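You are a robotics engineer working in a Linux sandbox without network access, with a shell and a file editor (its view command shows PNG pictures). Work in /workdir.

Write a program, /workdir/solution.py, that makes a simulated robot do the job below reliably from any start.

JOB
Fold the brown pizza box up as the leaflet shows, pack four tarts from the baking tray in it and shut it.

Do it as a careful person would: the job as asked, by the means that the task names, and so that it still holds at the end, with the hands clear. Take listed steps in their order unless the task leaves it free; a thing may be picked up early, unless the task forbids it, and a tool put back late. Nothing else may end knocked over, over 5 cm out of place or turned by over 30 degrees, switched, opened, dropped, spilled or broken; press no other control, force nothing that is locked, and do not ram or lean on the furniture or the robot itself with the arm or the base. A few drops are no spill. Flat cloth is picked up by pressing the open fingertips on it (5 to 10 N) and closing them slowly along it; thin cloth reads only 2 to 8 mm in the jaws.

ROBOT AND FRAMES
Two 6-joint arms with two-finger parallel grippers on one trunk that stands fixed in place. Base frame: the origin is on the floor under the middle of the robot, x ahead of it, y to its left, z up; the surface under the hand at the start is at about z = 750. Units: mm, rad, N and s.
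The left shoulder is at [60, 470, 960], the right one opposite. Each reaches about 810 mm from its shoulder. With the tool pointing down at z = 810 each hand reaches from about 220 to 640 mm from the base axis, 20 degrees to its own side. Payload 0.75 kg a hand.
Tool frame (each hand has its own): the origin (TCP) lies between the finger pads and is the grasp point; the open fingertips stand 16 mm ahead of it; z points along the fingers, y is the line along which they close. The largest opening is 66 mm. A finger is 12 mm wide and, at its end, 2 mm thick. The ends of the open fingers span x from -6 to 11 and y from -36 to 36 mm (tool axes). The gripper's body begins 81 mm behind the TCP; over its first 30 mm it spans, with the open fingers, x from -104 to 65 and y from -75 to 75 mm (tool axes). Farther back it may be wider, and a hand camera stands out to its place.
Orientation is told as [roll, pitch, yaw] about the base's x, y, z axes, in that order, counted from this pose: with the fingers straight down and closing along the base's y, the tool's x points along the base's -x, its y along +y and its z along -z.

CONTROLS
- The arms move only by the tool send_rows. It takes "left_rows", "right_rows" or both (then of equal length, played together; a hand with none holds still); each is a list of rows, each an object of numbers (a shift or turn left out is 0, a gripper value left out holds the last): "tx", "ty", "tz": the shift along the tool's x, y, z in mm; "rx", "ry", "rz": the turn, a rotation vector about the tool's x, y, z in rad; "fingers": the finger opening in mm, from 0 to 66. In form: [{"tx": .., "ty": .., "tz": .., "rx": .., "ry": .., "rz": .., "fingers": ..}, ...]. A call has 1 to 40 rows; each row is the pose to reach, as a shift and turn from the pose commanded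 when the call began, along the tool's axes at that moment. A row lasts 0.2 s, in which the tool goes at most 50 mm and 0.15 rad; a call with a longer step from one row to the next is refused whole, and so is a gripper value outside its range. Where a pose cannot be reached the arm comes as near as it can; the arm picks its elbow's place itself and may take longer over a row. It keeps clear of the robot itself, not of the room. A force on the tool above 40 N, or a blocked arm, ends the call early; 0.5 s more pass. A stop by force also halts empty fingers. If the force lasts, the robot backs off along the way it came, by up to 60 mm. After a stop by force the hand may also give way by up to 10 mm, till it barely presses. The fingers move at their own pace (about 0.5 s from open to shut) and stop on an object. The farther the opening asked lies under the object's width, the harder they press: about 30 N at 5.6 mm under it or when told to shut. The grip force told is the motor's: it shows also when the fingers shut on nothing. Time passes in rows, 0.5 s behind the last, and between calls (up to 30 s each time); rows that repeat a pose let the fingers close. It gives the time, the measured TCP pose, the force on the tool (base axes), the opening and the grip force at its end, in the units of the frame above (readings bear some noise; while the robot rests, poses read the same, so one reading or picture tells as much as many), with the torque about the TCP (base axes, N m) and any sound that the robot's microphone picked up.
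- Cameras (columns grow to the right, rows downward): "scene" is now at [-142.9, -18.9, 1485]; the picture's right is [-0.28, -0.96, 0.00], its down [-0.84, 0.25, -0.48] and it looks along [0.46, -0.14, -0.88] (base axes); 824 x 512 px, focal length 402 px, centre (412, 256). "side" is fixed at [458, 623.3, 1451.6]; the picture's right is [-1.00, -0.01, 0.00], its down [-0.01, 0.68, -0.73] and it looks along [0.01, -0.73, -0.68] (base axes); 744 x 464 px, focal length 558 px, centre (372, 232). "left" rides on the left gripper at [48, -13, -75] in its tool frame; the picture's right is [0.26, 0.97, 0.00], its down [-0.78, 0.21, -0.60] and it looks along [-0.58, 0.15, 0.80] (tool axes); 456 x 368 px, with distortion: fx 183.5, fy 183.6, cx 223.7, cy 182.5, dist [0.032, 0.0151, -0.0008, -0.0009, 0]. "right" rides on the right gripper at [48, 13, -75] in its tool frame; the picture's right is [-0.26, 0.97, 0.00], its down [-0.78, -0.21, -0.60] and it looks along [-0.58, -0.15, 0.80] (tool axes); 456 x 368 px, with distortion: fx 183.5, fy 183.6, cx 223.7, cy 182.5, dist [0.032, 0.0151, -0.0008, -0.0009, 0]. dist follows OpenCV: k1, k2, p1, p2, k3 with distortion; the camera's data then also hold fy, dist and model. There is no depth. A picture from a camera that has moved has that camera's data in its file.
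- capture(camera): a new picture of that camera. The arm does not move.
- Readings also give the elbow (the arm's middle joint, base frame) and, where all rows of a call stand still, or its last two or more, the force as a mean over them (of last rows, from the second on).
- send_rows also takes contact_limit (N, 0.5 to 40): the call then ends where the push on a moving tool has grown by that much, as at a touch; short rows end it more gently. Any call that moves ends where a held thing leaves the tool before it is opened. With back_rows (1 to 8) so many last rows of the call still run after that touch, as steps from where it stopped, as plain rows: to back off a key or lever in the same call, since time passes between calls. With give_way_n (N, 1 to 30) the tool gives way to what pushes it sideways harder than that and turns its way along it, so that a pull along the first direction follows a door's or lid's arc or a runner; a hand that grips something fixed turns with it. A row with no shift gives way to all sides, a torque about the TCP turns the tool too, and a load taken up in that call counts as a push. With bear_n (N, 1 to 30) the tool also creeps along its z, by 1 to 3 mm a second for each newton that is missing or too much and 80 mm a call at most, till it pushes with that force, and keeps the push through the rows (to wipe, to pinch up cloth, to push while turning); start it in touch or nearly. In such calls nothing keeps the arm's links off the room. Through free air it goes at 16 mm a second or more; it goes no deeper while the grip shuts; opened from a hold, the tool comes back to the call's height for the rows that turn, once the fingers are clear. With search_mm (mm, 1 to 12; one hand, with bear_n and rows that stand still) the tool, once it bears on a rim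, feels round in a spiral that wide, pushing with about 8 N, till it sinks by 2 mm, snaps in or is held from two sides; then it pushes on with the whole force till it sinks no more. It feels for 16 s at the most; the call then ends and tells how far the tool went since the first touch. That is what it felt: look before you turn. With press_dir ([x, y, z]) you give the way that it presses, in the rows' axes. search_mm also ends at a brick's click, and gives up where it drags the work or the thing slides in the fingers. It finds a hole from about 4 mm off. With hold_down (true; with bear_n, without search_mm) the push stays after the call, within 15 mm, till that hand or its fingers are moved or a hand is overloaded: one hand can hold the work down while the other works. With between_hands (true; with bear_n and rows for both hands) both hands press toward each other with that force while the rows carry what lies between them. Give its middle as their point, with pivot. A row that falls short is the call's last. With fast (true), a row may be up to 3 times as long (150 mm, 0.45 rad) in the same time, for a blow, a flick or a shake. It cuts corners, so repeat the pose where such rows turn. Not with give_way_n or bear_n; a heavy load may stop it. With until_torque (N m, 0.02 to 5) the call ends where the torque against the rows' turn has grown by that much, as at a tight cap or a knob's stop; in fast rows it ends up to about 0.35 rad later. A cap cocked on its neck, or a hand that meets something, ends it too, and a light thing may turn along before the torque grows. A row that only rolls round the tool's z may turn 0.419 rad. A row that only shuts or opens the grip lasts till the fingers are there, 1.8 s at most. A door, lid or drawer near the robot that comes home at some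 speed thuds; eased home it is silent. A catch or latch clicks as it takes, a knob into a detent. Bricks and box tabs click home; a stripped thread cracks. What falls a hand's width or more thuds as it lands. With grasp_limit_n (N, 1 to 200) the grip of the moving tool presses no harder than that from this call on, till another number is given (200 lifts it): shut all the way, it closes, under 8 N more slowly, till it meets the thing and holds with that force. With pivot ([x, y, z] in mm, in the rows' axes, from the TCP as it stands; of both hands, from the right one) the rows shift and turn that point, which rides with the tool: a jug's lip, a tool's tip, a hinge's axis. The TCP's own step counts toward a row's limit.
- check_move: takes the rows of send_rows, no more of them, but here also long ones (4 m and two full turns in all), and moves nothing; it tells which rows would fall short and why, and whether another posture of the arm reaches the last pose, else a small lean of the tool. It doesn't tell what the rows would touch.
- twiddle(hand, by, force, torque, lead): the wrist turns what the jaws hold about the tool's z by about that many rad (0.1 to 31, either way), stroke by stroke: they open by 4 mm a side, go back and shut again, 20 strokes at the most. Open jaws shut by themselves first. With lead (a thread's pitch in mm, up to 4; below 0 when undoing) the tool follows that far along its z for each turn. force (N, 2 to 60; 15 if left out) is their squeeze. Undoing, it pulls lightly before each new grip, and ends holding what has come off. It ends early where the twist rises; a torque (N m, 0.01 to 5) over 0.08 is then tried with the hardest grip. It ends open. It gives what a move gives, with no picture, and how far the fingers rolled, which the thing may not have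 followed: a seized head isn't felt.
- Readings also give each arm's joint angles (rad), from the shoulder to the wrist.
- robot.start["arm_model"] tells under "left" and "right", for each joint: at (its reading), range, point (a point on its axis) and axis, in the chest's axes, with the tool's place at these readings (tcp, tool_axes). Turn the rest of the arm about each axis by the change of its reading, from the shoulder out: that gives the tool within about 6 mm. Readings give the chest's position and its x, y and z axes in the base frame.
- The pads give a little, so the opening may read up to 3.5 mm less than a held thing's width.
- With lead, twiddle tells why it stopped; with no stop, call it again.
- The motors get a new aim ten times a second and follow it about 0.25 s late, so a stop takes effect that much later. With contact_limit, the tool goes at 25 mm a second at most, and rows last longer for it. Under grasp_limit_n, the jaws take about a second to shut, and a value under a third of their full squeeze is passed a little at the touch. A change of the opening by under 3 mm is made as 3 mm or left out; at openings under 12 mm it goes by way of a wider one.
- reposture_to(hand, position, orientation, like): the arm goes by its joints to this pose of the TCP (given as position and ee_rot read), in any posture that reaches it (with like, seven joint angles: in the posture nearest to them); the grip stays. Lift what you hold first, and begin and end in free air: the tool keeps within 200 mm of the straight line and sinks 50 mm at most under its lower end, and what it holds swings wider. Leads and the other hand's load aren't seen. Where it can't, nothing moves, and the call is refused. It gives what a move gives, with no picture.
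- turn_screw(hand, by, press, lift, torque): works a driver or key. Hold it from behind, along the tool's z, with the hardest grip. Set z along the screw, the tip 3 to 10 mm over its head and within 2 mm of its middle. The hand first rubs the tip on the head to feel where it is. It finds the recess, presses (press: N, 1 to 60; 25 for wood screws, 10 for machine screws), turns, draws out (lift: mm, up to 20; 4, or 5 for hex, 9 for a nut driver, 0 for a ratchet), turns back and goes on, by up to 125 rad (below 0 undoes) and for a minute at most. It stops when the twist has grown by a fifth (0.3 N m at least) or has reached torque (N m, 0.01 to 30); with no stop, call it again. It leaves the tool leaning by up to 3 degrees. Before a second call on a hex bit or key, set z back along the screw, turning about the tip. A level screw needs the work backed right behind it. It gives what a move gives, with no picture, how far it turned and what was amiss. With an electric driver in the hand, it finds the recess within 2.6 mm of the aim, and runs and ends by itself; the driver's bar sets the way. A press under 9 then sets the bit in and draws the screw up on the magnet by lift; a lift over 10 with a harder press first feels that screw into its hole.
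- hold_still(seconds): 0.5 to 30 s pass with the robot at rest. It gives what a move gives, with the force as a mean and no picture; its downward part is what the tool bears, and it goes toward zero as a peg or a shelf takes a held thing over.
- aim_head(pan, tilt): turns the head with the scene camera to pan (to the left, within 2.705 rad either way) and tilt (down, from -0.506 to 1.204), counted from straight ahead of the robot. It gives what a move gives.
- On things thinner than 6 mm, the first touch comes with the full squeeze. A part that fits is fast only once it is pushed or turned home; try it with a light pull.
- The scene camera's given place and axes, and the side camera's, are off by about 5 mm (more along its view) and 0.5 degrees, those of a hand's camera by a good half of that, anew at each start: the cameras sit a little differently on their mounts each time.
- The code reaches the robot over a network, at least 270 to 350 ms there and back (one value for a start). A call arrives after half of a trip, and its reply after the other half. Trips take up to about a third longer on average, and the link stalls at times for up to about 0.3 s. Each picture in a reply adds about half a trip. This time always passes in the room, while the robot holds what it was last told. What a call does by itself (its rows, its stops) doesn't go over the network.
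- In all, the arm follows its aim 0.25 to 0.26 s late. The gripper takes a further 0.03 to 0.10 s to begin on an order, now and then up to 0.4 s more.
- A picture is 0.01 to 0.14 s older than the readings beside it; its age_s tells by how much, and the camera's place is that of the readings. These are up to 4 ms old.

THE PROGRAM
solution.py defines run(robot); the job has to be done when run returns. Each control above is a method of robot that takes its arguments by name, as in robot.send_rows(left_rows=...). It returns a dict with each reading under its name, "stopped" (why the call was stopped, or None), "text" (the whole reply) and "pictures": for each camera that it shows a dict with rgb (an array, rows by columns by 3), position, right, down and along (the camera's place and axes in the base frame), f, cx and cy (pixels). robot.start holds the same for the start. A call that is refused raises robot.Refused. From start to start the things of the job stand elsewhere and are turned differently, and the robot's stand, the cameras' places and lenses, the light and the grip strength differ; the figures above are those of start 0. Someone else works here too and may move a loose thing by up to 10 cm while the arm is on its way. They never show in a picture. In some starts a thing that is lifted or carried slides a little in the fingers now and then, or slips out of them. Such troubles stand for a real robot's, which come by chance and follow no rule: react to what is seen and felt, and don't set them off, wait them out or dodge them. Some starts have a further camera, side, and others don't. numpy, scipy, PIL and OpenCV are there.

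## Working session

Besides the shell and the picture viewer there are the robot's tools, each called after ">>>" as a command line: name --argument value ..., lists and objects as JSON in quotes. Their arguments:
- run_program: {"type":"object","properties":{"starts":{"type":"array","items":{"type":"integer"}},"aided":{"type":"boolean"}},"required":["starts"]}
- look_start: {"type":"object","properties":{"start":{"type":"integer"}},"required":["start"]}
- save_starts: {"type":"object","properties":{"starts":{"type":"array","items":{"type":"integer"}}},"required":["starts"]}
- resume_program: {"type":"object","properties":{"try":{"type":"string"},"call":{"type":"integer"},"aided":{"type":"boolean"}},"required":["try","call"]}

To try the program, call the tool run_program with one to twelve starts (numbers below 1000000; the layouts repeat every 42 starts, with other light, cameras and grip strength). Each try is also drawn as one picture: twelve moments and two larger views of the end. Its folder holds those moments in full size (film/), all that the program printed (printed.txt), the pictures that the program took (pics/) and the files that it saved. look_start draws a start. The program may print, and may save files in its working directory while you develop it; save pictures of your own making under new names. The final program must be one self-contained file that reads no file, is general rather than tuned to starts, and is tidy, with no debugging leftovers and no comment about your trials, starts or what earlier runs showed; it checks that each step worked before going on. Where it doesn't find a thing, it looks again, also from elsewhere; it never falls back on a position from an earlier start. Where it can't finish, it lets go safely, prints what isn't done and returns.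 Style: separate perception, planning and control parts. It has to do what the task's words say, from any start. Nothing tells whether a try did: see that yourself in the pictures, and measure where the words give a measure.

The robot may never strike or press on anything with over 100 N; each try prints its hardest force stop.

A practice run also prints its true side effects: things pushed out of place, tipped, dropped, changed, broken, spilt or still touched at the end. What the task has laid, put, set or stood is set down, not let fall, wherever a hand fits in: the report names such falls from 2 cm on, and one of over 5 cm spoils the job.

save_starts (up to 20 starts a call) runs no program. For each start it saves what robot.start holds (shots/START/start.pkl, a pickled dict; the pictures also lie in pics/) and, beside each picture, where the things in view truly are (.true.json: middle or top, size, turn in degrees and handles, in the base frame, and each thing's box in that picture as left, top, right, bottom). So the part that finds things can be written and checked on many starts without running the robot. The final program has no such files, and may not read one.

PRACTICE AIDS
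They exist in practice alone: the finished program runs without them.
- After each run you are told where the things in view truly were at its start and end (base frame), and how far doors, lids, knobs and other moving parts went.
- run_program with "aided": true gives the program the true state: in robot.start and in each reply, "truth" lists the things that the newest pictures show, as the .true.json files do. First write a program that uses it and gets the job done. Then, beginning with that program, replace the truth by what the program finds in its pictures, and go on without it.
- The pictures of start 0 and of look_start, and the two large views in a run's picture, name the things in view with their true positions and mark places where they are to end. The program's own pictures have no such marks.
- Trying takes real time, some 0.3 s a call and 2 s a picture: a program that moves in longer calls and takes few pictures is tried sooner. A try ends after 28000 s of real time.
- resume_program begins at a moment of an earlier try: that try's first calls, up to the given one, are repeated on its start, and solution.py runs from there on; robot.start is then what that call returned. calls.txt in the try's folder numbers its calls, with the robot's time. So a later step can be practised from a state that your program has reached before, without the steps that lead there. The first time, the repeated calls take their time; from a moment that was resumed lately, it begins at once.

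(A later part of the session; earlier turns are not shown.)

```bash
cd /workdir; sed -n 1,215p src/f_job.py
```

```text
# ==========================================================================
# Control: keeping track of the things on the table
# ==========================================================================

class Bench:
    """What is known of the table, the box and the tarts, and the moves and looks that keep it up to date."""
    HEAD_POSES = ((0.0, 0.92), (-0.35, 1.05), (0.35, 1.05))

    def __init__(self, robot):
        self.robot = robot
        self.right, self.left = Arm(robot, 'right'), Arm(robot, 'left')
        self.right.other, self.left.other = self.left, self.right
        self.box, self.shape = SEARCH_MIDDLE, Shape()
        self.guesses, self.last_guesses, self.guess_doubt = [{}], [{}], 0.0
        self.setbacks, self.sweeps = 0, dict.fromkeys(FLAPS, 0)
        self.edge, self.station, self.tarts, self.tray_places, self.packed = None, None, [], [], []

    @property
    def folds(self):
        return self.shape.folds

    def angle(self, *names):
        return sum(self.folds.get(name, 0.0) for name in names)

    def level_box(self):
        return shift(*self.box[:3, 3]) @ turn(z=heading(self.box))

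    def lid_stands(self):
        return any(folds.get('back', 0) > 15 for folds in [self.folds] + self.guesses)

    def expect(self, guesses, doubt=10.0):
        """Notes the folds that the coming action may leave; the next look finds out which it did."""
        self.guesses = self.last_guesses = list(guesses)
        self.guess_doubt = doubt

    def lid_folds(self):
        return {name: self.angle(name) for name in ('back', 'lid')}

    def doubt_lid(self):
        """Allows for a standing lid that was knocked backward or forward."""
        if self.lid_stands():
            guesses = [self.lid_folds() | guess for guess in self.guesses]
            self.expect(guess | {'back': guess['back'] + by} for by in (-20, 20, 0) for guess in guesses)

    def move(self, arm, tip, fingers=OPEN):
        """Travels to a tip frame of the base frame, over the lid's top where the lid is in the way."""
        ends = [arm.tip(arm.aim), tip]
        if self.lid_stands() and min(apply(inv(self.box), end[:3, 3])[1] for end in ends) < -40:
            for end in ends:
                ways = over_lid(end, arm.bearing(end[:3, 3]))
                frame = next((way for way in ways if arm.room([way]) > 0.1), end)
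                if min(np.abs(untwist(inv(each) @ frame)).max() for each in ends) > 3:
                    arm.travel(frame, fingers)
        arm.travel(tip, fingers)

    def park(self, arm):
        tip = arm.tip(arm.aim)
        lifted = shift(z=TABLE + 130 - tip[2, 3]) @ tip
        if tip[2, 3] < TABLE + 120 and arm.room([lifted]) > 0:
            arm.travel(lifted)
        try:
            if np.abs(untwist(inv(tip) @ PARKS[arm.name])).max() > 10:
                self.move(arm, PARKS[arm.name])
        except Cramped:
            arm.unwind(PARKS[arm.name])

    def let_go(self, arm):
        """Puts back a tart that is still held.  Else it eases off, opens the fingers
        a little unless they are shut on nothing, and backs off along them."""
        place, arm.taken_at = arm.taken_at, None
        if place is not None and arm.reading('width') > 1.4 * TART_RADIUS:
            put(arm, [shift(z=TABLE + TART_OVER_WALL - end[2, 3]) @ end for end in (arm.tip(), place)] + [place])
        tip, width = arm.tip(), min(arm.reading('width') + 22, OPEN) * (arm.reading('width') > 1)
        arm.trim = np.zeros(6)
        if arm.sent is not None and tip[2, 3] < TABLE + OVER_LID - 20:
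            away = [step for step in behind(tip, (10, 30, 60)) if arm.solve(step.tip, arm.aim)[1] < 1]
            arm.follow([Step(tip)] * 2 + [Step(tip, width)] * 3 + away)

    def scene_views(self):
        for pan, tilt in self.HEAD_POSES:
            self.robot.aim_head(pan=pan, tilt=tilt)
            yield View(self.robot.capture(camera='scene')['pictures']['scene'])

    def scan(self, turned=49):
        """Finds the box, which may have turned by so much, the table's edge and the loose tarts from the head."""
        for view in self.scene_views():
            found = [search_box(view, view.frame, self.level_box(), {**self.folds, **guess}, 200, turned)
                     for guess in (self.guesses[0], self.guesses[-1])[:len(self.guesses)]]
            box, score = max(found, key=lambda each: each[1])
            self.tell('scan %.2f' % score, box)  #D
            if score > 0.35:
                self.box, self.edge = box, self.edge or table_edge(view)
                self.note_tarts(view)
                if self.tarts or self.packed:
                    return
        raise Failure('the box or the tarts were not found')

    def note_tarts(self, view):
        loose = [tart for tart in find_tarts(view, view.frame) if beside_box(self.box, tart)]
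        self.tarts = loose[:max(TARTS - len(self.packed), 0)]

    def find_loose_tarts(self):
        for view in self.scene_views():
            self.note_tarts(view)
            if len(self.tarts) + len(self.packed) >= TARTS:
                return
            self.park(self.right)
        if not self.tarts:
            raise Failure('no more tarts were found')

    def match(self, arm, view, box, spread, guesses):
        """The best fit of the box to a hand's picture, starting from this frame; None if it is poor."""
        calibration = arm.calibration
        if spread:
            calibration.expect_box(box, spread, spread / 3)
        seen_at, doubt = calibration.predict(arm.joints())
        fit = max((fit_box(view, seen_at, inv(calibration.mount), doubt, self.shape.guessing(guess, self.guess_doubt))
                   for guess in guesses), key=clarity)
        return fit if fit and fit.matched >= max(25, 1.3 * fit.missed) and fit.surprise < 60 else None

    def rematch(self, arm, view, spread, poor):
        """After a poor fit: an earlier look may have settled on the wrong folds, or the box may have slid far."""
        fit = self.match(arm, view, self.box, spread, self.last_guesses)
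        if clarity(fit) > 0.25:
            self.tell('reopened %.2f' % clarity(poor), self.box)  #D
            return fit
        found, _ = search_box(view, arm.camera(), self.level_box(), self.folds | self.guesses[-1], 126, 35)
        self.tell('searched %.2f' % clarity(poor), found)  #D
        fit = self.match(arm, view, found, 12, self.guesses)
        return fit if clarity(fit) > clarity(poor) else self.match(arm, view, self.box, max(spread, 3), self.guesses)

    def look(self, arm, spread=8.0):
        """Measures the box from where the hand is.  It may have slid by spread since the last look."""
        view = arm.picture()
        fit = self.match(arm, view, self.box, spread, self.guesses)
        if clarity(fit) < -0.25:
            fit = self.rematch(arm, view, spread, fit)
        if fit is None:
            raise Failure('the box is not where it was expected')
        arm.calibration.update(arm.joints(), fit)
        self.box = arm.box = arm.camera() @ fit.seen_at
        self.shape, self.guesses = fit.shape, [{}]
        return fit  #D

    def hover(self, arm, place, spread=8.0, fingers=OPEN):
        """Goes to a tip frame of the box frame and looks, again if the box has moved."""
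        for _ in range(3):
            self.move(arm, self.box @ place, fingers)
            self.look(arm, spread)
            off = untwist(inv(self.box @ place) @ arm.tip())
            if np.linalg.norm(off[:3]) < 40 and np.linalg.norm(off[3:]) < 12:
                return

    def overview(self, spread=15.0):
        place = HIGH_VIEW if self.lid_stands() else LOW_VIEW
        places = (shift(0, -back) @ place for back in range(0, 200, 40))
        self.hover(self.right, next((p for p in places if self.right.room([self.box @ p]) > 0), place), spread)

    def survey(self, arm):
        """Views of the box at rest from several sides, which calibrate the arm."""
        spread = 20
        for place in SURVEYS[arm.name]:
            if arm.posture(self.box @ place) is not None:
                with suppress(Cramped):
                    self.move(arm, self.box @ place)
                    self.look(arm, spread)
                    spread = 0

    def clear_hands(self):
        for arm in (self.left, self.right):
            self.let_go(arm)
        for arm in (self.left, self.right):
            self.park(arm)

    def start_afresh(self):
        """Clears the hands and finds the box again, with less trust in what is known after each setback."""
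        self.clear_hands()
        if self.setbacks == 2:
            self.doubt_lid()
        self.scan(49 if self.setbacks < 4 else 175)
        self.overview(20)

    def flip_for(self, tips):
        """Which way round the right hand has more room along the tip frames that tips(flipped) gives."""
        return max((False, True), key=lambda flip: min(self.right.room([self.box @ tip for tip in tips(flip)]), 0.5))


# ==========================================================================
# Control: moving the box
# ==========================================================================

def drag(bench, goal):
    """Slides the flat blank with both fingertips pressed on its floor."""
    arm = bench.right
    bench.hover(arm, shift(z=HOVER) @ DRAG_GRIP)
    start = bench.level_box()
    way = (goal - start)[:2, 3] * 1.1
    shares = [0, *np.linspace(0, 1, int(np.linalg.norm(way) / 12) + 2), 1, 1]
    arm.follow(above(start @ DRAG_GRIP, (40, 15, 5))
               + [Step(shift(*way * share) @ start @ DRAG_GRIP, OPEN, downward(9)) for share in shares]
               + above(shift(*way) @ start @ DRAG_GRIP, (5, 30, 70, 110, 110)))
    bench.box = shift(*way * 0.85) @ start
    bench.overview()


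def carry(bench, goal):
    """Slides and turns the box by its raised near side."""
    arm = bench.right
    bench.hover(arm, shift(z=HOVER) @ CARRY_GRIP)
    start = bench.level_box()
    arm.follow(above(start @ CARRY_GRIP, (40, 15, 0, 0), 50.0) + [Step(start @ CARRY_GRIP, 0.0)], grasp_limit_n=200)
    way, angle = (goal - start)[:2, 3], heading(inv(start) @ goal)
    shares = np.linspace(0, 1, int(max(np.linalg.norm(way) / 15, abs(angle) / 4)) + 2)
```

```bash
cd /workdir; cat src/e_arm.py
```

```text
# ==========================================================================
# Control: one arm
# ==========================================================================

class Failure(Exception):
    """A step that could not be done."""


class Cramped(Failure):
    """The arm cannot follow its rows from the posture that it is in."""


class Arm:
    """Moves the fingertips to true poses, with the joints' lag and give allowed for."""
    STIFFNESS = np.array([80.0, 270, 230, 55, 80, 10])
    ROW_SHIFT, ROW_TURN = 42.0, 7.5

    def __init__(self, robot, name):
        self.robot, self.name, self.reply = robot, name, robot.start
        self.chain = Chain(robot.start['arm_model'][name], np.array(robot.start['chest position']))
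        view = View(robot.start['pictures'][name])
        self.stated_mount = inv(self.read_pose()) @ view.frame
        self.calibration = Calibration(self.chain, self.seen_mount(view))
        self.way = np.zeros(6)
        self.aim = self.joints()
        self.trim = np.zeros(6)
        self.sent, self.in_step, self.other = None, False, None
        self.box, self.clicked = None, False
        self.taken_at = None

    def reading(self, key):
        return self.reply[f'{self.name}_{key}']

    def read_pose(self):
        rotation = Rotation.from_euler('xyz', self.reading('ee_rot')).as_matrix()
        return pose(rotation @ DOWN[:3, :3], self.reading('position'))

    def joints(self):
        return self.chain.solve(self.read_pose(), np.array(self.reading('joint angles'))[Chain.USED])[0]

    def tip(self, joints=None):
        return self.calibration.tool(self.joints() if joints is None else joints) @ TIP

    def camera(self):
        return self.calibration.tool(self.joints()) @ self.calibration.mount

    def bearing(self, point):
        return math.degrees(math.atan2(*(point - self.chain.shoulder)[1::-1]))

    def distance(self, point):
        return np.linalg.norm((point - self.chain.shoulder)[:2])

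    def seen_mount(self, view):
        """The camera's place on the tool as the open fingers show it, or else as stated."""
        mount = find_mount(view, self.stated_mount) if self.reading('width') > OPEN - 1 else None
        return self.stated_mount if mount is None else mount

    def picture(self):
        view = View(self.robot.capture(camera=self.name)['pictures'][self.name])
        if self.calibration.mount is self.stated_mount:
            self.calibration.remount(self.seen_mount(view))
        view.mask_fingers(self.calibration.mount, self.reading('width'))
        return view

    def solve(self, tip, near):
        return self.calibration.joints(tip @ inv(TIP), near)

    def posture(self, tip):
        """The elbow-up joints for a tip frame, with the wrist's roll nearest to its middle; None if out of reach."""
        bearing = math.radians(self.bearing(tip[:3, 3]))
        roll = (bearing - math.radians(heading(tip @ DOWN)) + math.pi) % (2 * math.pi) - math.pi
        side = np.sign(self.chain.axes[0, 2])
        joints, miss = self.solve(tip, np.array([side * bearing, 0.5, 1.5, 0, 1.2, side * roll]))
        low, high = self.chain.limits.T
        within = (joints > low + 0.05).all() and (joints < high - 0.05).all()
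        return joints if miss < 0.5 and within and 0.4 < joints[2] < 2.7 else None

    def room(self, tips):
        """The least distance, in rad, from a joint's end or from the straight wrist along these tip frames."""
        joints, least = self.posture(tips[0]), np.inf
        if joints is None:
            return -np.inf
        for tip in tips:
            joints, miss = self.solve(tip, joints)
            low, high = self.chain.limits.T
            least = min(least, *(joints - low), *(high - joints), joints[2] - 0.3, joints[4] - 0.15, 1 - miss)
        return least

    def lag(self, joints, give):
        """How far the command must lead the joints for their weight and their friction, which grows with the load."""
        tool = self.chain.frame(joints)
        lever = self.distance(tool[:3, 3] - 150 * tool[:3, 2])
        sag = np.array([0, 0.041 * lever, 5.5, 0.5, 1, 0])
        friction = np.array([3, 3.5, 2.5, 4.5, 4, 5]) + np.array([0, 0.48, 0.5, 0, 0, 0]) * np.abs(sag - 1000 * give)
        return (self.way * friction - sag) / 1000

    def tip_jacobian(self, joints, lever=0.0):
        tool, jacobian = self.chain.forward(joints)
        return jacobian[:3] + np.cross(jacobian[3:].T, tool[:3, :3] @ (TIP[:3, 3] + (0, lever, 0))).T

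    def give(self, joints, force, lever=0.0):
        """How far the joints give when the fingertips push with this force."""
        return self.tip_jacobian(joints, lever).T @ force / 1000 / self.STIFFNESS

    def command(self, joints, step):
        """The pose to send so that the joints come to these angles and the tips press as asked."""
        self.way = np.clip(self.way + (joints - self.aim) / 0.002, -1, 1)
        self.aim = joints
        give = self.give(joints, step.push, step.lever)
        return self.chain.frame(joints + self.trim + self.lag(joints, give) + give)

    def settle(self):
        """In free air, gives the arm an absolute command, from which rows can be counted."""
        self.command_absolutely(self.command(self.joints(), Step(None)))

    def unwind(self, tip):
        """In free air, goes to a tip frame by the joints, out of whatever posture the arm is in."""
        joints = self.posture(tip)
        self.command_absolutely(self.command(joints, Step(None)), like=np.insert(joints, 2, 0).tolist())

    def command_absolutely(self, target, **options):
        """Beside the other hand this may be refused; then rows lead there from the command that the pose suggests."""
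        angles = Rotation.from_matrix((target @ DOWN)[:3, :3]).as_euler('xyz')
        try:
            self.reply = self.robot.reposture_to(hand=self.name, position=target[:3, 3].tolist(),
                                                 orientation=angles.tolist(), **options)
            self.in_step = not self.reply['stopped']
            self.sent = target if self.in_step else self.read_pose()
        except self.robot.Refused:
            joints = self.joints()
            give = self.give(joints, -np.array(self.reading('force')))
            self.sent, self.in_step = self.chain.frame(joints + self.lag(joints, give) + give), False
            print('   REFUSED', self.name, f0((target - self.sent)[:3, 3]))  #D
            self.send([(target, None)], {})

    def true_up(self):
        """In free air, adds to the next commands what the joints fell short by."""
        short = np.clip(self.aim - self.joints(), -0.015, 0.015)
        self.way = np.clip(self.way + short / 0.002 * (self.way * short > 0), -1, 1)
        self.trim = self.trim + short

    def hold_to(self, step, slack=2.0):
        """Repeats a step, each time with what the joints fell short by, till the tips are there."""
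        for _ in range(4):
            if np.linalg.norm((self.tip() - self.box @ step.tip)[:3, 3]) < slack:
                break
            self.true_up()
            self.work([step] * 2)

    def correct_push(self, force, slack):
        """In contact, adds to the next commands what the push lacks of this force; False if that is within slack."""
        lacking = force + np.array(self.reading('force'))
        if np.linalg.norm(lacking) < slack:
            return False
        self.trim = self.trim + self.give(self.aim, 0.8 * lacking)
        return True

    def load(self):
        """The upward force on the fingertips, and where it acts along the tool's y."""
        axes, force = self.tip()[:3, :3], np.array(self.reading('force'))
        torque = np.array(self.reading('ft_torque')) * 1000 - np.cross(axes @ TIP[:3, 3], force)
        return force[2], -torque @ axes[:, 0] / max(force[2], 3)

    def follow(self, steps, **options):
        """Runs the steps; where the grip merely lost what it pinched, it goes on with the rest."""
        rows = []
        for step in steps:
            joints, miss = self.solve(step.tip, self.aim)
            if miss > 2:
                raise Failure(f'a pose is out of the {self.name} arm\'s reach')
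            target = self.command(joints, step)
            rows += [(target, step.fingers)]
        while rows:
            rows = self.send(rows, options)

    def work(self, steps, **options):
        """Runs steps that are given in the frame of the box, as this arm's camera last saw it."""
        self.follow([step._replace(tip=self.box @ step.tip, push=self.box[:3, :3] @ step.push) for step in steps],
                    **options)

    def send(self, rows, options):
        """Sends the first rows in one call and returns those that are still to do."""
        spread, last = [], self.sent
        for target, fingers in rows:
            change = untwist(inv(last) @ target)
            count = math.ceil(max(np.linalg.norm(change[:3]) / 48, np.linalg.norm(change[3:]) / 8.4, 1e-6))
            spread += [(blend(last, target, (i + 1) / count), fingers) for i in range(count)]
            last = target
        now = spread[:40]
        message = []
        for target, fingers in now:
            change = untwist(inv(self.sent) @ target)
            row = dict(zip(('tx', 'ty', 'tz', 'rx', 'ry', 'rz'), [*change[:3], *np.radians(change[3:])]))
            message.append({**row, **({} if fingers is None else {'fingers': np.clip(fingers, 0, OPEN)})})
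        message = [{key: float(value) for key, value in row.items()} for row in message]
        if 'bear_n' in options:
            way = unit(self.tip_jacobian(self.aim) @ self.give(self.aim, downward(1.0)))
            options = options | {'press_dir': (way @ self.sent[:3, :3]).tolist(), 'bear_n': -options['bear_n'] * way[2]}
            self.in_step = False
        self.reply = self.robot.send_rows(**{self.name + '_rows': message}, **options)
        self.clicked = self.clicked or 'click' in self.reply['text']
        reason = self.reply['stopped'] or ('out of reach' in self.reply['text'] and 'short of its goal')
        if not reason:
            self.sent = now[-1][0]
            return spread[40:]
        print('   STOP', self.robot.n, reason[:70], self.reading('force'))  #D
        self.heed_stop()
        lost = 'left the tool' in reason
        if not lost or self.taken_at is not None:
            self.aim, self.taken_at = self.joints(), None if lost else self.taken_at
            raise (Failure if self.reply['stopped'] else Cramped)(f'the {self.name} arm was {reason}')
        done = int(reason.split('row')[1].split()[0])
        if 'bear_n' not in options:
            self.command_absolutely(now[done - 1][0])
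        return spread[min(done, len(spread) - 1):]

    def heed_stop(self):
        """A stop leaves both arms commanded to where they are; the other one is sent back to its command."""
        self.sent, self.in_step = self.read_pose(), False
        if self.other.sent is not None:
            self.other.reply = self.reply
            self.other.command_absolutely(self.other.sent)

    def route(self, tip, fingers=None):
        """Steps along the straight line to a tip frame, turning the way that the wrist allows."""
        goal = self.posture(tip)
        if goal is None:
            raise Failure(f'a pose is out of the {self.name} arm\'s reach')
        begin, start = self.aim, self.tip(self.aim)
        turns = [self.tip(begin + share * (goal - begin)) for share in np.linspace(0, 1, 9)]
        angle = sum(np.linalg.norm(untwist(inv(a) @ b)[3:]) for a, b in zip(turns, turns[1:]))
        count = math.ceil(max(np.linalg.norm(tip[:3, 3] - start[:3, 3]) / self.ROW_SHIFT, angle / self.ROW_TURN, 1))
        steps, (low, high) = [], self.chain.limits.T
        for share in np.arange(1, count + 1) / count:
            joints = begin + share * (goal - begin)
            frame = pose(self.tip(joints)[:3, :3], start[:3, 3] + share * (tip[:3, 3] - start[:3, 3]))
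            steps.append(Step(self.tip(np.clip(self.solve(frame, joints)[0], low + 0.05, high - 0.05)), fingers))
        return steps + steps[-1:]

    def travel(self, tip, fingers=None):
        self.trim = np.zeros(6)
        for _ in range(3):
            if not self.in_step:
                self.settle()
            self.follow(self.route(tip, fingers))
            off = untwist(inv(tip) @ self.tip())
            if np.linalg.norm(off[:3]) < 20 and np.linalg.norm(off[3:]) < 5:
                return
            print('   ASTRAY', self.name, f0(off))  #D
            self.in_step = False
        raise Failure(f'the {self.name} arm does not get to its place')

    def grip(self, widths, **options):
        rows = [(self.sent, width) for width in widths]
        while rows:
            rows = self.send(rows, options)

    def wait(self, seconds):
        self.reply = self.robot.hold_still(seconds=seconds)
        if self.reply['stopped']:
            print('   STOP wait', self.reply['stopped'][:70])  #D
            self.heed_stop()
```

```bash
cd /workdir; sed -n 215,440p src/f_job.py
```

```text
    shares = np.linspace(0, 1, int(max(np.linalg.norm(way) / 15, abs(angle) / 4)) + 2)
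    bench.box = shift(*way) @ start @ turn(z=angle)
    bench.expect([{'near side': bench.angle('near side')}])
    end = bench.box @ CARRY_GRIP
    arm.follow([Step(shift(*way * share) @ start @ turn(z=angle * share) @ CARRY_GRIP) for share in shares]
               + [Step(end), Step(end, 30.0), Step(end, 30.0)] + above(end, (5, 30)) + above(end, (70, 70), OPEN))
    bench.overview()


def bring(bench, goal, slack):
    """Brings the box to within slack of a frame on the table, or nearer once a stage has failed twice."""
    slack = slack if bench.setbacks < 2 else 12
    for _ in range(4):
        walled = bench.angle('near side') > 65
        if np.linalg.norm((goal - bench.box)[:2, 3]) < slack and (
                not walled or abs(heading(inv(bench.box) @ goal)) < slack / 3):
            return
        (carry if walled else drag)(bench, goal)
    raise Failure('the box does not slide to its place')


# ==========================================================================
# Control: folding the walls
# ==========================================================================

def settle_press(arm, step):
    """Repeats a pressing step till the push is straight down and as strong as it should be."""
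    for _ in range(4):
        if not arm.correct_push(downward(PRESS + 2), 3.5):
            return
        arm.work([step])


def level_tips(arm, plan, roll):
    """Rolls the pressing hand up till its inner fingertip just takes the load off the outer one; returns that roll."""
    rising = False
    for _ in range(16):
        settle_press(arm, plan.step(roll, OPEN))
        inner_bears = -plan.sign * arm.load()[1] > 0.3 * OPEN
        if inner_bears and rising:
            break
        rising = not inner_bears
        roll = max(roll + (0.3 if rising else -1.2), -6)
        arm.work([plan.step(roll, OPEN)])
    return roll


def prise(bench, plan):
    """The first stroke on a flat flap, which gives the outer fingertip only its thickness to hold on to.
    Returns whether the edge was held to the end."""
    arm = bench.right
    arm.work(plan.near(plan.LEVEL))
    arm.true_up()
    arm.work(plan.land(plan.LEVEL), grasp_limit_n=10)
    roll = level_tips(arm, plan, plan.LEVEL)
    arm.work([plan.step(roll, OPEN, press) for press in (19, plan.FIRM, plan.FIRM)])
    arm.grip([OPEN - 4, plan.nip()])
    bench.tips(plan, 'nip %.1f d%d' % (roll, plan.drag))  #D
    plan.anchor(inv(arm.box) @ arm.tip(), arm.reading('width'))
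    arm.work(plan.lift(roll, 4))
    arm.grip([plan.nip() - 8] * 2, grasp_limit_n=15)
    bench.tips(plan, 'regrip'); bench.peek('ns fs top inner front')  #D
    arm.work(plan.lift(4, 27))
    bench.tips(plan, 'lifted'); bench.peek('ns fs top inner front')  #D
    held = arm.reading('grasp_force') > 3
    arm.work(plan.release(arm.reading('width')))
    return held


def pinch(bench, plan):
    """One stroke that folds a raised flap farther."""
    arm, roll = bench.right, -0.5
    arm.work(plan.near(roll))
    arm.true_up()
    arm.work(plan.land(roll), grasp_limit_n=12 if plan.angle < 40 else 16)
    settle_press(arm, plan.step(roll, OPEN))
    if plan.angle < 40:
        arm.grip([OPEN - 4, plan.nip()])
        bench.tips(plan, 'nip d%d' % plan.drag)  #D
        plan.anchor(inv(arm.box) @ arm.tip(), arm.reading('width'))
    arm.work(plan.fold(roll), bear_n=PRESS - 3 * (bench.setbacks % 2))
    bench.tips(plan, 'swept %.0f' % plan.reached); bench.peek()  #D
    if plan.reached >= plan.goal:
        arm.wait(6)
    arm.work(plan.release(arm.reading('width')))


def crease(bench, name, station):
    """Folds a flap that lies on the table till it rests at its angle, or nearly so after several full sweeps.
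    After a stroke that gained nothing, the next one drags with another force."""
    flap, corner = FLAPS[name], 6.0 * (name == 'front wall')
    misses, lifted = 0, False

    def angle():
        return max(bench.angle(*flap.hinges), 0)

    def plan(flip):
        return Pinch(flap, flip, angle() + corner, DRAGS[misses % len(DRAGS)])

    for _ in range(20):
        if angle() >= flap.rest * np.interp(bench.sweeps[name], (1, 2, 4, 8), (1, 0.975, 0.95, 0.85)):
            return
        bring(bench, station(), 25 if name == 'near side' else 50)
        flipped = bench.flip_for(lambda flip: plan(flip).rolls())
        bench.hover(bench.right, plan(flipped).above(HOVER + 3 * corner))
        stroke, before = plan(flipped), angle()
        bench.expect([folded(flap, before)])
        if before < 7 and not lifted:
            lifted = prise(bench, stroke)
        else:
            lifted = False
            pinch(bench, stroke)
        bench.sweeps[name] += stroke.reached >= flap.goal
        bench.expect(folded(flap, rest) for rest in np.linspace(before, rest_after(stroke.reached), 4))
        bench.overview()
        misses += not lifted and angle() < before + 4
    raise Failure(f'the {name} does not stay up')


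def twist_ear(bench, name, push, goal=150.0):
    """Takes an ear by its faces, twists it past its place, and lets go where it comes to rest.
    A light push and tilt keep the box from turning along; what it does turn, the ear lacks."""
    def grip(angle, tilted=False):
        tilt = np.interp(angle, (start, start + 15, goal), EAR_TILTS) if tilted else 0.0
        return ear_grip(name, bench.folds | {name: angle}, tilt)

    arm, start, rest = bench.right, bench.angle(name), rest_after(goal)
    bench.move(arm, arm.box @ shift(z=45) @ grip(start), 44.0)
    bench.expect({name: angle} for angle in (start, 45, rest))
    arm.work(above(grip(start), (20, 5, 0, 0)) + [Step(grip(start), 0.0)], grasp_limit_n=20)
    arm.work([Step(grip(angle, True), None, downward(push)) for angle in np.linspace(start, goal, 20)[1:]])
    bench.tell('twisted'); bench.peek()  #D
    arm.wait(4)
    held, before = arm.reading('width') > 1, bench.box
    arm.work([Step(grip(angle, True)) for angle in np.linspace(goal, rest, 8)[1:]] + [Step(grip(rest, True), 24.0)]
             + above(grip(rest), (0, 10)) + above(grip(rest), (30, 55), OPEN))
    if held:
        bench.expect([{name: angle} for angle in ((start, rest - 3) if start < 40 else (rest - 3,))], 2)
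    bench.overview()
    likely = max(rest_after(goal - abs(heading(inv(before) @ bench.box))) - 3, start)
    if held and abs(bench.angle(name) - likely) > 6:
        bench.expect([{name: likely}], 2)
        bench.overview(2)


def pin_down(arm):
    """Pins the box's floor to the table with shut fingertips."""
    arm.travel(arm.box @ shift(z=80) @ PIN, 0.0)
    arm.work(above(PIN, (40, 18, 9, 7)))
    arm.true_up()
    arm.work(above(PIN, (4, 1)) + pressing(PIN, (5, 10, PRESS)))
    settle_press(arm, *pressing(PIN, [PRESS]))


def turn_over(bench):
    """While the right hand pins the box, the left raises the front wall and hooks the inner wall down."""
    left, right = bench.left, bench.right
    bench.hover(left, RollOver(bench.folds).approach()[0].tip, 0)
    bench.hover(right, shift(0, -45, 100) @ turn(z=90) @ DOWN)
    pin_down(right)
    bench.look(left)
    plan = RollOver(bench.folds)
    bench.expect([{}, WALL_SPRUNG], 6)
    left.work(plan.approach())
    left.true_up()
    left.work(plan.raise_wall())
    left.hold_to(plan.raise_wall()[-1])
    bench.tell('raised', arm=left); bench.peek('front top inner ffe nfe')  #D
    left.work(plan.reach_over())
    for shares in ((0, 0.5), (0.5, 1)):
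        left.work(plan.turn_over(*shares))
        bench.tell('turning', arm=left)  #D
        left.hold_to(plan.wall_turn(shares[1]), 3)
        bench.tell('turned', arm=left); bench.peek('front top inner ffe nfe', 'left')  #D
    left.grip([plan.wall_turn(1).fingers - 7] * 2)
    bench.tell('hooked', arm=left); bench.peek('front top inner ffe nfe', 'left')  #D
    right.work(pressing(PIN, (9, 4)) + above(PIN, (2, 10, 40, 80)))


def squeeze_wall(bench):
    """The right hand takes over from the left and holds the inner wall lightly against the front wall."""
    left, right = bench.left, bench.right
    right.travel(right.box @ WALL_VIEW, OPEN)
    bench.expect([WALL_HOOKED], 3)
    bench.look(right)
    bench.expect([WALL_SPRUNG], 6)
    right.travel(right.box @ astride(56, 95, 23).tip, 56.0)
    right.work([astride(56, height, 23) for height in (80, 68, 68)])
    right.true_up()
    right.work([astride(56, height, 23) for height in (55, 45, 36, 29, 25, 25)]
               + [astride(33 + gap, 25, gap) for gap in (16, 9, 3)], grasp_limit_n=18)
    bench.tell('astride'); bench.peek('front top inner ffe nfe')  #D
    right.work([astride(width, 25, gap) for width, gap in ((30, 1), (25, 0), (20, 0), (15, 0), (11, 0))]
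               + [astride(10, 25)._replace(fingers=0.0)] * 2)
    bench.tell('squeezed'); bench.peek('front top inner ffe nfe')  #D
    left.follow(RollOver.release(left.tip(left.aim)))
    right.grip([14.0] * 2)
    right.grip([0.0] * 3, grasp_limit_n=8)
    bench.tell('pinched'); bench.peek('front top inner ffe nfe')  #D
    if right.reading('width') > 17:
        raise Failure('the inner wall does not lie against the front wall')


def press_ridge(arm, ridge, force, rounds, done):
    """Presses ever harder, up to what the arm allows, and afresh after a stop.  Returns the push last asked for."""
    for _ in range(rounds):
        try:
            arm.work(pressing(ridge, [force] * 4))
        except Failure:
            arm.settle()
            force /= 2
            continue
        print(arm.robot.n, 'ridge %d' % force, f0(arm.reading('force')))  #D
        if done():
            break
        force += np.clip(0.5 * (HARDEST_PRESS - arm.load()[0]), -4, 5)
    return force


def over_ridge(arm, ridge):
    arm.travel(arm.box @ shift(z=35) @ ridge, 0.0)
    arm.work(above(ridge, (20, 12, 10, 10)))
    arm.true_up()
    arm.work(above(ridge, (5, 2)))
```

```bash
cd /workdir; sed -n '/^def find_things/,$p' src/f_job.py; grep -n "PRESS" src/*.py; grep -n "def pinch_\|def prise_\|def sweep\|def nip" src/d_plan.py
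```

```text
def find_things(bench):
    for arm in (bench.left, bench.right):
        bench.park(arm)
    bench.scan()
    bench.survey(bench.right)


def fold_sides(bench):
    crease(bench, 'near side', lambda: first_station(bench.box, bench.edge))
    bring(bench, folding_station(bench.edge, bench.tarts), 25)
    crease(bench, 'far side', lambda: folding_station(bench.edge, bench.tarts))


def fold_ears(bench):
    def twist(name):
        grips = [bench.box @ ear_grip(name, bench.folds | {name: angle}) for angle in range(0, 151, 30)]
        reached = bench.right.room([shift(z=45) @ grips[0]] + grips) > 0.15
        bring(bench, folding_station(bench.edge, bench.tarts), 50 if reached else 15)
        twist_ear(bench, name, next(pushes))

    for ear in EARS:
        pushes = iter(EAR_PUSHES)
        repeat(lambda: twist(ear), lambda: bench.angle(ear), (78, 78, 75, 68), f'the {ear} does not stay in')


def crease_front(bench):
    for name in ('inner wall', 'front wall'):
        crease(bench, name, lambda: folding_station(bench.edge, bench.tarts))


def roll_front(bench):
    def roll():
        bring(bench, bench.station, 15)
        bench.survey(bench.left)
        turn_over(bench)
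        squeeze_wall(bench)
        lock_wall(bench)
        bench.park(bench.left)
        bench.overview()

    if bench.station is None:
        bench.find_loose_tarts()
        bench.station = shared_station(bench.edge, bench.tarts)
    repeat(roll, lambda: bench.angle('front'), [80] * 4, 'the front wall does not stay locked')


def raise_back(bench):
    def tip():
        bring(bench, bench.station, 25)
        tip_back(bench, next(forces))

    forces = iter((8, 12, 16))
    repeat(tip, lambda: bench.angle('back'), (35, 35, 30, 22), 'the back wall does not stay up')
    bench.expect([WALL_SPRUNG, WALL_LOCKED], 3)
    bench.hover(bench.right, PACKING_VIEW)
    roll_front(bench)
    reseat_wall(bench)


def fold_lid(bench):
    bring(bench, bench.station, 25)
    hold_box(bench)
    repeat(lambda: stand_lid(bench), lambda: bench.angle('back', 'lid'), [68] * 4, 'the lid does not stand')
    for name, least in LEAST_REST.items():
        repeat(lambda: twist_tab(bench, name), lambda: bench.angle(name), [least] * 5, f'the {name} does not stay in')
    bench.let_go(bench.left)
    bench.park(bench.left)


def pack_tarts(bench):
    right = bench.right
    count_packed(bench)
    for _ in range(8):
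        if len(bench.packed) >= TARTS:
            return
        bench.find_loose_tarts()
        bench.tray_places = bench.tray_places or bench.tarts
        tart = min(bench.tarts, key=right.distance)
        if right.distance(tart) > RIGHT_REACH:
            tart = hand_over(bench, tart)
        pack(bench, tart)
    raise Failure('the tarts do not stay in the box')


def shut_box(bench):
    if bench.angle('back', 'lid') < 130:
        bring(bench, bench.station, 25)
    else:
        bench.expect(LID_LET_GO, 3)
        bench.hover(bench.left, FRONT_VIEW, 10)
    stop_box(bench)
    flipped = bench.flip_for(lambda flip: [step.tip for step in lowering(flip, bench.folds)])
    lower_lid(bench, flipped)
    tuck_flap(bench, flipped)
    press_lid(bench, flipped)
    for arm in (bench.left, bench.right):
        bench.park(arm)


STAGES = [('finding the box', find_things), ('folding the sides', fold_sides), ('folding the ears', fold_ears),
          ('creasing the front wall', crease_front), ('rolling the front wall over', roll_front),
          ('raising the back wall', raise_back), ('folding the lid', fold_lid),
          ('packing the tarts', pack_tarts), ('shutting the box', shut_box)]
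TRIES = 8


def carry_out(bench, stage):
    """Does one stage; after a trouble it lets go, looks afresh and goes on.  Returns the last trouble, if any."""
    trouble = None
    for bench.setbacks in range(TRIES):
        try:
            if trouble:
                bench.start_afresh()
            return stage(bench)
        except (Failure, bench.robot.Refused, ValueError) as error:
            trouble = error
            print(f'Setback: {trouble}.')
            bench.tell_trouble(error)  #D
    return trouble


def run(robot):
    bench = Bench(robot)
    for number, (_, stage) in enumerate(STAGES):
        trouble = carry_out(bench, stage)
        if trouble:
            carry_out(bench, Bench.clear_hands)
            print(f'Stopped because {trouble}. Not done: ' + ', '.join(name for name, _ in STAGES[number:]) + '.')
            return
    print('The box is folded, packed with four tarts and shut.')
src/d_plan.py:9:PRESS, HARDEST_PRESS, HOVER, OVER_LID = 14.0, 35.0, 70.0, 280.0
src/d_plan.py:142:    def step(self, roll, width, press=PRESS, rise=0.0, drag=0.0):
src/d_plan.py:160:                + [self.step(roll, OPEN, press) for press in (5, 10, PRESS)])
src/d_plan.py:210:        steps = [self.step(*self.way_back[0], PRESS / 2)._replace(fingers=None)] * 2
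src/d_plan.py:213:            steps.append(self.step(roll, opening, PRESS / 2))
src/f_job.py:243:        if not arm.correct_push(downward(PRESS + 2), 3.5):
src/f_job.py:295:    arm.work(plan.fold(roll), bear_n=PRESS - 3 * (bench.setbacks % 2))
src/f_job.py:365:    arm.work(above(PIN, (4, 1)) + pressing(PIN, (5, 10, PRESS)))
src/f_job.py:366:    settle_press(arm, *pressing(PIN, [PRESS]))
src/f_job.py:430:        force += np.clip(0.5 * (HARDEST_PRESS - arm.load()[0]), -4, 5)
src/f_job.py:443:    press_ridge(arm, ridge, force, 10, lambda: -6 < arm.load()[0] - HARDEST_PRESS < 2)
162:    def nip(self):
```

```bash
cd /workdir; sed -n 105,262p src/d_plan.py
```

```text
DRAGS = (5.0, 8.0, 2.0)


def folded(flap, angle):
    return {hinge: share * angle for hinge, share in flap.hinges.items()}


# The hand's yaw on each ear before it is folded, which leaves the wrist room to twist it.
EARS = {'far back ear': 90, 'near back ear': -90, 'near front ear': 90, 'far front ear': -90}
EAR_PUSHES, EAR_TILTS = (3.0, 4.0, 2.0), (0.0, 1.5, 3.5)


def ear_grip(name, folds, tilt=0.0, radius=30.0, depth=15.0):
    """The tip frame that holds an ear by its faces from above.  A tilt presses the box's other end on the table."""
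    side = PANELS[name].parent
    x, y = PANELS[side].crease[0], PANELS[name].crease[1]
    upright = shift(x, y + math.copysign(radius, y), WALL - depth) @ turn(z=EARS[name]) @ DOWN
    ear = panel_frames(folds | {side: np.clip(folds[side], 80, 84)})[name]
    grip = ear @ inv(panel_frames({side: 90})[name]) @ upright
    return shift(0, y) @ turn(x=math.copysign(tilt, y)) @ shift(0, -y) @ grip


class Pinch:
    """Steps for folding a flap whose parent panel lies on the table: the inner fingertip presses on
    the parent, inset from the crease, while the outer one works the flap.  On a low flap the whole hand also
    drags inward, which relieves the inner fingertip.  The crease frame lies on the table with y toward the flap."""
    GAP, SQUEEZE, LEVEL, FIRM = 6.0, 7.0, -3.0, 23.0

    def __init__(self, flap, flipped, angle, drag=0.0):
        self.crease, self.length, self.goal, self.angle = flap.crease, flap.length, flap.goal, angle
        self.drag = drag if angle < 40 else 0.0
        self.reach = flap.length * cos(min(angle, 90)) + CARD / 2 * sin(angle)
        self.inset = min(flap.inset, OPEN - self.reach - self.GAP)
        self.flip = turn(z=180 * flipped)
        self.sign = -1 if flipped else 1
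        self.reached, self.way_back = angle, []

    def step(self, roll, width, press=PRESS, rise=0.0, drag=0.0):
        tilt = width * sin(roll) + CARD
        anchor = shift(0, -self.inset, CARD - min(tilt, 0) + 3.2 * sin(max(roll, 0)) + rise)
        tip = self.crease @ anchor @ turn(x=roll) @ shift(0, width / 2) @ DOWN @ self.flip
        push = self.crease[:3, :3] @ (0, -drag, -press)
        return Step(tip, width, push, -self.sign * width / 2 * np.clip(tilt, -1, 1))

    def above(self, height):
        return self.step(0, OPEN, 0, height).tip

    def rolls(self):
        return [self.step(roll, 50).tip for roll in range(0, 49, 4)]

    def near(self, roll):
        return [self.step(roll, OPEN, 0, rise) for rise in (40, 18, 9, 7)]

    def land(self, roll):
        return ([self.step(roll, OPEN, 0, rise) for rise in (4, 2, 0.5)]
                + [self.step(roll, OPEN, press) for press in (5, 10, PRESS)])

    def nip(self):
        return self.reach + self.inset - self.SQUEEZE

    def anchor(self, tip, width):
        """Takes over where the fingers, at this tip frame and opening, have nipped the flap's edge."""
        inner = apply(inv(self.crease) @ tip, (0, -self.sign * width / 2, 0))[1]
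        self.inset = max(width - self.reach + 0.095 * self.length * sin(self.angle), 4)
        self.crease = self.crease @ shift(y=inner + self.inset)

    def stuck(self, roll):
        """The opening and the flap's angle at this roll, if the nipped edge sticks on the outer finger."""
        depth = self.length * sin(self.angle)
        rise = min(depth + self.inset * sin(roll), self.length)
        width = math.sqrt(self.length ** 2 - rise ** 2) + self.inset * cos(roll) - 0.095 * depth
        return width, roll + math.degrees(math.asin(rise / self.length))

    def lift(self, start, end):
        """Rolls the hand about the firmly pressed inner tip, with the grip left as it is."""
        self.reached, self.way_back = self.stuck(end)[1], np.linspace((end, self.stuck(end)[0]), (20, OPEN), 5)
        return [self.step(roll, self.stuck(roll)[0], self.FIRM, drag=self.drag)._replace(fingers=None)
                for roll in np.linspace(start, end, int((end - start) / 2) + 2)[1:]]

    def fold(self, roll):
        """The nipped edge sticks on the outer finger while the hand rolls about the inner tip.  Once the
        flap is steep enough to slide on the finger, the outer tip sweeps it round the crease."""
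        stuck, goal, sweeps = self.stuck, self.goal, self.goal > 115
        end = next((now for now in np.arange(roll + 2, 46) if stuck(now)[1] > (now + 55 if sweeps else goal)), 46)
        rolls = np.linspace(roll + 2, end, int((end - roll) / 4.5) + 2)
        steps = [self.step(now, stuck(now)[0], drag=self.drag) for now in rolls]
        if self.angle < 40:
            steps = [step._replace(fingers=max(stuck(end)[0] - self.SQUEEZE, 0)) for step in steps]
        last, self.reached = (end, stuck(end)[0]), stuck(end)[1]
        if end == 46 or not sweeps:
            self.way_back = np.linspace(last, (min(end, 20), OPEN), 6)
            return steps
        radius = min(0.6 * self.length, 0.62 * self.inset)

        def on_arc(at):
            x, z = self.inset + radius * cos(at) + CARD / 2 * sin(at), radius * sin(at) - CARD * cos(at)
            return math.degrees(math.atan2(z, x)), math.hypot(x, z)

        path = list(np.linspace(last, on_arc(115), int((46 - end) / 2.5) + 5)[1:])
        path += [on_arc(at) for at in np.linspace(115, goal, 9)[1:]]
        self.reached, self.way_back = goal, [on_arc(at) for at in np.linspace(goal, 100, 6)]
        return steps + [self.step(*place) for place in path]

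    def release(self, opening):
        """The hand eases off and rolls back before it lifts, as a steeply rolled tip may have dug into the card."""
        steps = [self.step(*self.way_back[0], PRESS / 2)._replace(fingers=None)] * 2
        for roll, width in self.way_back[1:]:
            opening = min(width, opening + 6)
            steps.append(self.step(roll, opening, PRESS / 2))
        steps += [self.step(roll, opening, 0, rise)._replace(fingers=None) for rise in (2, 8, 15)]
        for share in np.linspace(0, 1, 5)[1:]:
            steps.append(self.step(roll * (1 - 0.4 * share), opening + (OPEN - opening) * share, 0, 16 + 8 * share))
        return steps + [self.step(0.45 * roll, OPEN, 0, 45), self.step(0.3 * roll, OPEN, 0, 70)]


class RollOver:
    """The left hand's steps for rolling the inner wall over the ears while the box is held down.  The hand leans
    outward: its lower fingertip pushes the front wall upright, then the upper one presses the inner wall round."""
    UPRIGHT, OUTER, INNER, TORQUE, PLACE = 88.0, 35.0, 30.0, 130.0, -58.0
    HOOKED = {'front': UPRIGHT, 'top': 52, 'inner': 88}

    def __init__(self, folds):
        self.folds = folds

    def hand(self, lower_tip, width, lean, back=0.0):
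        return shift(*lower_tip) @ turn(x=-lean) @ shift(self.PLACE, -width / 2, back) @ DOWN

    def wall_push(self, angle, torque=0.0, gap=0.0, back=0.0):
        wall = panel_frames({'front': angle})['front']
        lean = np.interp(angle, (40, self.UPRIGHT), (45, 32))
        tip = self.hand(apply(wall, (0, 91.5 + self.OUTER, 0)) + (0, gap, 0), OPEN, lean, back)
        return Step(tip, OPEN, wall[:3, 2] * torque / self.OUTER, OPEN / 2)

    def approach(self):
        return [self.wall_push(self.folds['front'], 0, 22, back) for back in (75, 40, 15, 0, 0)]

    def raise_wall(self):
        start = self.folds['front']
        return [self.wall_push(start, 0, 10)] + [self.wall_push(angle, min(3.5 * (angle - start), self.TORQUE))
                                                 for angle in np.linspace(start, self.UPRIGHT, 12)]

    def wall_turn(self, share, clear=0.0):
        folds = between({**self.folds, 'front': self.UPRIGHT}, self.HOOKED, 101)[round(100 * share)]
        upper = apply(panel_frames(folds)['inner'], (0, 146.4 + self.INNER, 0))
        lean, span = 32, 94 - upper[1]
        lower = upper + (0, span, -span * sin(lean) / cos(lean))
        push = np.array([0, np.interp(share, (0, 0.6), (-4, -1)), np.interp(share, (0, 0.4, 1), (0, -7, -11))])
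        width = span / cos(lean) + clear
        return Step(self.hand(lower, width, lean), width, push, -width / 2 * min(3 * share, 1))

    def reach_over(self):
        return [self.wall_turn(0, clear) for clear in (20, 15, 10, 5)]

    def turn_over(self, start, end):
        return [self.wall_turn(share) for share in np.linspace(start, end, 7)]

    @staticmethod
    def release(tip):
```

```bash
cd /workdir; ls runs | tail -60 | tr '\n' ' '; echo; for d in runs/09[0-2]_* runs/096_* runs/08[5-9]_*; do [ -f $d/out.txt ] && grep -B3 -A2 "STOP.*passed its limit" $d/out.txt | grep "STOP\|TROUBLE\|nip\|regrip" | sed "s#^#$(basename $d) #" | sed 's/the right arm was stopped.*command[a-z]*//; s/(right hand): the force on the tool passed its limit//' | cut -c1-170; done | head -120
```

```text
089_start94 090_start94 091_start94 092_start108 092_start110 092_start112 092_start113 092_start115 092_start126 092_start127 092_start129 092_start133 092_start135 092_start139 092_start143 093_start143 093_start221 093_start32 093_start33 093_start34 093_start35 093_start36 093_start37 093_start38 093_start39 093_start40 093_start41 094_start420 094_start421 094_start422 094_start423 094_start424 094_start425 094_start426 094_start427 094_start428 094_start429 094_start430 094_start432 095_start517 095_start518 095_start519 095_start520 095_start522 095_start523 095_start524 095_start525 095_start526 095_start527 095_start528 095_start529 096_start423 096_start524 096_start526 096_start530 096_start531 096_start532 096_start533 096_start534 096_start535 
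092_start108 66 nip d5 in [-15 2] /21 out [41 2] w56 g8 F [-0 -4 15]
092_start108    STOP 67 stopped in row 25  [-0.4, 1.4, 7.8]
092_start108 68 TROUBLE  pinch:1601 < crease:1632 < fold_sides:2036
092_start113 68 nip d5 in [-17 2] /22 out [40 2] w56 g7 F [1 -4 13]
092_start113    STOP 69 stopped in row 26  [-0.3, -0.1, 7.0]
092_start113 70 TROUBLE  pinch:1601 < crease:1632 < fold_sides:2036
092_start115    STOP 69 stopped in row 12  [-1.6, -0.4, 1.4]
092_start115 70 TROUBLE  pinch:1601 < crease:1632 < fold_sides:2036
092_start129    STOP 480 stopped in row 4 (left hand): the force on the tool passed its limit a [0.4, -0.2, -0.2]
092_start133 118 nip -2.7 d5 in [-10 3] /12 out [48 1] w58 g10 F [0 0 26]
092_start133 120 regrip in [-11 4] /10 out [47 9] w58 g15 F [0 6 19]
092_start133    STOP 121 stopped in row 8   [-1.4, -1.0, 0.3]
092_start133 122 TROUBLE   prise:1583 < crease:1629 < fold_sides:2038
092_start135 120 nip -2.1 d8 in [-14 2] /12 out [47 -0] w61 g8 F [-1 2 19]
092_start135 122 regrip in [-22 2] /13 out [37 5] w59 g14 F [-1 9 26]
092_start135    STOP 124 stopped in row 2   [0.0, -0.6, 0.2]
092_start135 125 TROUBLE   prise:1586 < crease:1629 < fold_sides:2038
092_start135    STOP 407 stopped in row 4 (left hand): the force on the tool passed its limit a [-0.5, -0.6, 0.5]
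096_start526    STOP 374 stopped in row 2 (left hand): the force on the tool passed its limit a [-1.7, -0.4, -0.3]
096_start530 44 nip -2.4 d5 in [-11 3] /12 out [47 -0] w58 g9 F [-2 2 29]
096_start530 46 regrip in [-12 3] /11 out [46 7] w58 g13 F [-5 10 30]
096_start530    STOP 48 stopped in row 3   [-1.4, 0.2, 5.3]
096_start530 49 TROUBLE   prise:1586 < crease:1629 < fold_sides:2038
096_start531    STOP 428 stopped in row 4 (left hand): the force on the tool passed its limit a [-0.6, 1.3, 1.2]
096_start534 44 nip d5 in [-14 2] /18 out [44 2] w58 g10 F [0 -3 16]
096_start534    STOP 45 stopped in row 2   [0.6, 0.4, -0.7]
096_start534 46 TROUBLE   pinch:1601 < crease:1632 < fold_sides:2038
096_start534 61 nip d5 in [-15 2] /20 out [42 2] w57 g8 F [-1 -1 15]
096_start534    STOP 62 stopped in row 19  [0.4, -1.3, 7.9]
096_start534 63 TROUBLE  pinch:1601 < crease:1632 < fold_sides:2038
096_start534 119 nip -2.1 d5 in [-12 3] /12 out [49 0] w60 g9 F [1 -4 21]
096_start534 121 regrip in [-15 3] /12 out [45 7] w60 g16 F [-0 8 19]
096_start534    STOP 122 stopped in row 12  [-1.8, -0.1, 4.0]
096_start534 123 TROUBLE  prise:1583 < crease:1629 < fold_sides:2040
096_start534 154 nip d5 in [-14 3] /15 out [44 2] w58 g10 F [0 -1 17]
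096_start534    STOP 155 stopped in row 12  [-1.8, 0.0, 5.7]
096_start534 156 TROUBLE  pinch:1601 < crease:1632 < fold_sides:2040
096_start535    STOP 91 stopped in row 13  [2.7, -0.4, 4.5]
096_start535 92 TROUBLE  pinch:1601 < crease:1632 < fold_sides:2038
085_start90    STOP 15 stopped in row 9   [4.3, 0.6, 4.8]
085_start90 16 TROUBLE   drag:1492 < bring:1523 < crease:1608 < fold_sides:2014
085_start90    STOP 35 stopped in row 6   [-0.5, 0.3, 5.5]
085_start90 36 TROUBLE   prise:1559 < crease:1614 < fold_sides:2014
085_start90    STOP 50 stopped in row 6   [-0.6, -1.4, 5.9]
085_start90 51 TROUBLE   prise:1559 < crease:1614 < fold_sides:2014
085_start90    STOP 65 stopped in row 6   [-1.0, 0.5, 6.7]
085_start90 66 TROUBLE   prise:1559 < crease:1614 < fold_sides:2014
085_start90    STOP 80 stopped in row 6   [-0.7, -0.7, 5.9]
085_start90 81 TROUBLE   prise:1559 < crease:1614 < fold_sides:2014
085_start95    STOP 89 stopped in row 13  [-0.4, 0.4, 0.3]
085_start95 90 TROUBLE  pinch:1586 < crease:1617 < fold_sides:2014
085_start95 124 nip -2.7 d5 in [-12 1] /12 out [47 -2] w59 g9 F [-0 2 23]
085_start95 126 regrip in [-14 1] /11 out [44 5] w59 g14 F [-0 6 19]
085_start95    STOP 127 stopped in row 11  [-0.6, -1.0, 0.7]
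085_start95 128 TROUBLE  prise:1568 < crease:1614 < fold_sides:2016
085_start95 143 nip d5 in [-12 1] /12 out [48 0] w60 g11 F [1 -5 16]
085_start95    STOP 144 stopped in row 6   [-2.6, -1.5, -0.1]
085_start95 145 TROUBLE   pinch:1586 < crease:1617 < fold_sides:2016
086_start95    STOP 36 stopped in row 2   [2.1, -0.2, 4.5]
087_start100 110 nip -1.8 d8 in [-12 4] /12 out [48 2] w59 g8 F [1 -2 19]
087_start100 112 regrip in [-16 4] /12 out [43 8] w59 g15 F [-1 9 21]
087_start100    STOP 113 stopped in row 12  [-2.1, -1.5, 0.5]
087_start100 114 TROUBLE  prise:1580 < crease:1626 < fold_sides:2028
087_start56    STOP 421 stopped in row 4 (left hand): the force on the tool passed its limit a [1.1, -0.5, 0.2]
087_start88 32 nip d5 in [-10 2] /13 out [49 1] w59 g10 F [2 -2 16]
087_start88    STOP 33 stopped in row 10  [1.3, 2.3, 0.2]
087_start88 34 TROUBLE  pinch:1598 < crease:1629 < fold_sides:2026
087_start94 60 nip d5 in [-14 4] /21 out [42 4] w56 g7 F [0 -2 12]
087_start94    STOP 61 stopped in row 26  [-1.1, -1.2, 3.3]
087_start94 62 TROUBLE  pinch:1598 < crease:1629 < fold_sides:2026
087_start94    STOP 94 stopped in row 15  [-0.2, -0.5, 6.9]
087_start94 95 TROUBLE  pinch:1598 < crease:1629 < fold_sides:2026
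087_start94    STOP 745 stopped in row 6   [0.4, -1.0, 3.1]
087_start94 746 TROUBLE   press_lid:1996 < shut:2109 < shut_box:2111
087_start99    STOP 162 stopped in row 28  [0.1, 1.7, 5.0]
087_start99 163 TROUBLE  pinch:1598 < crease:1629 < fold_sides:2028
```

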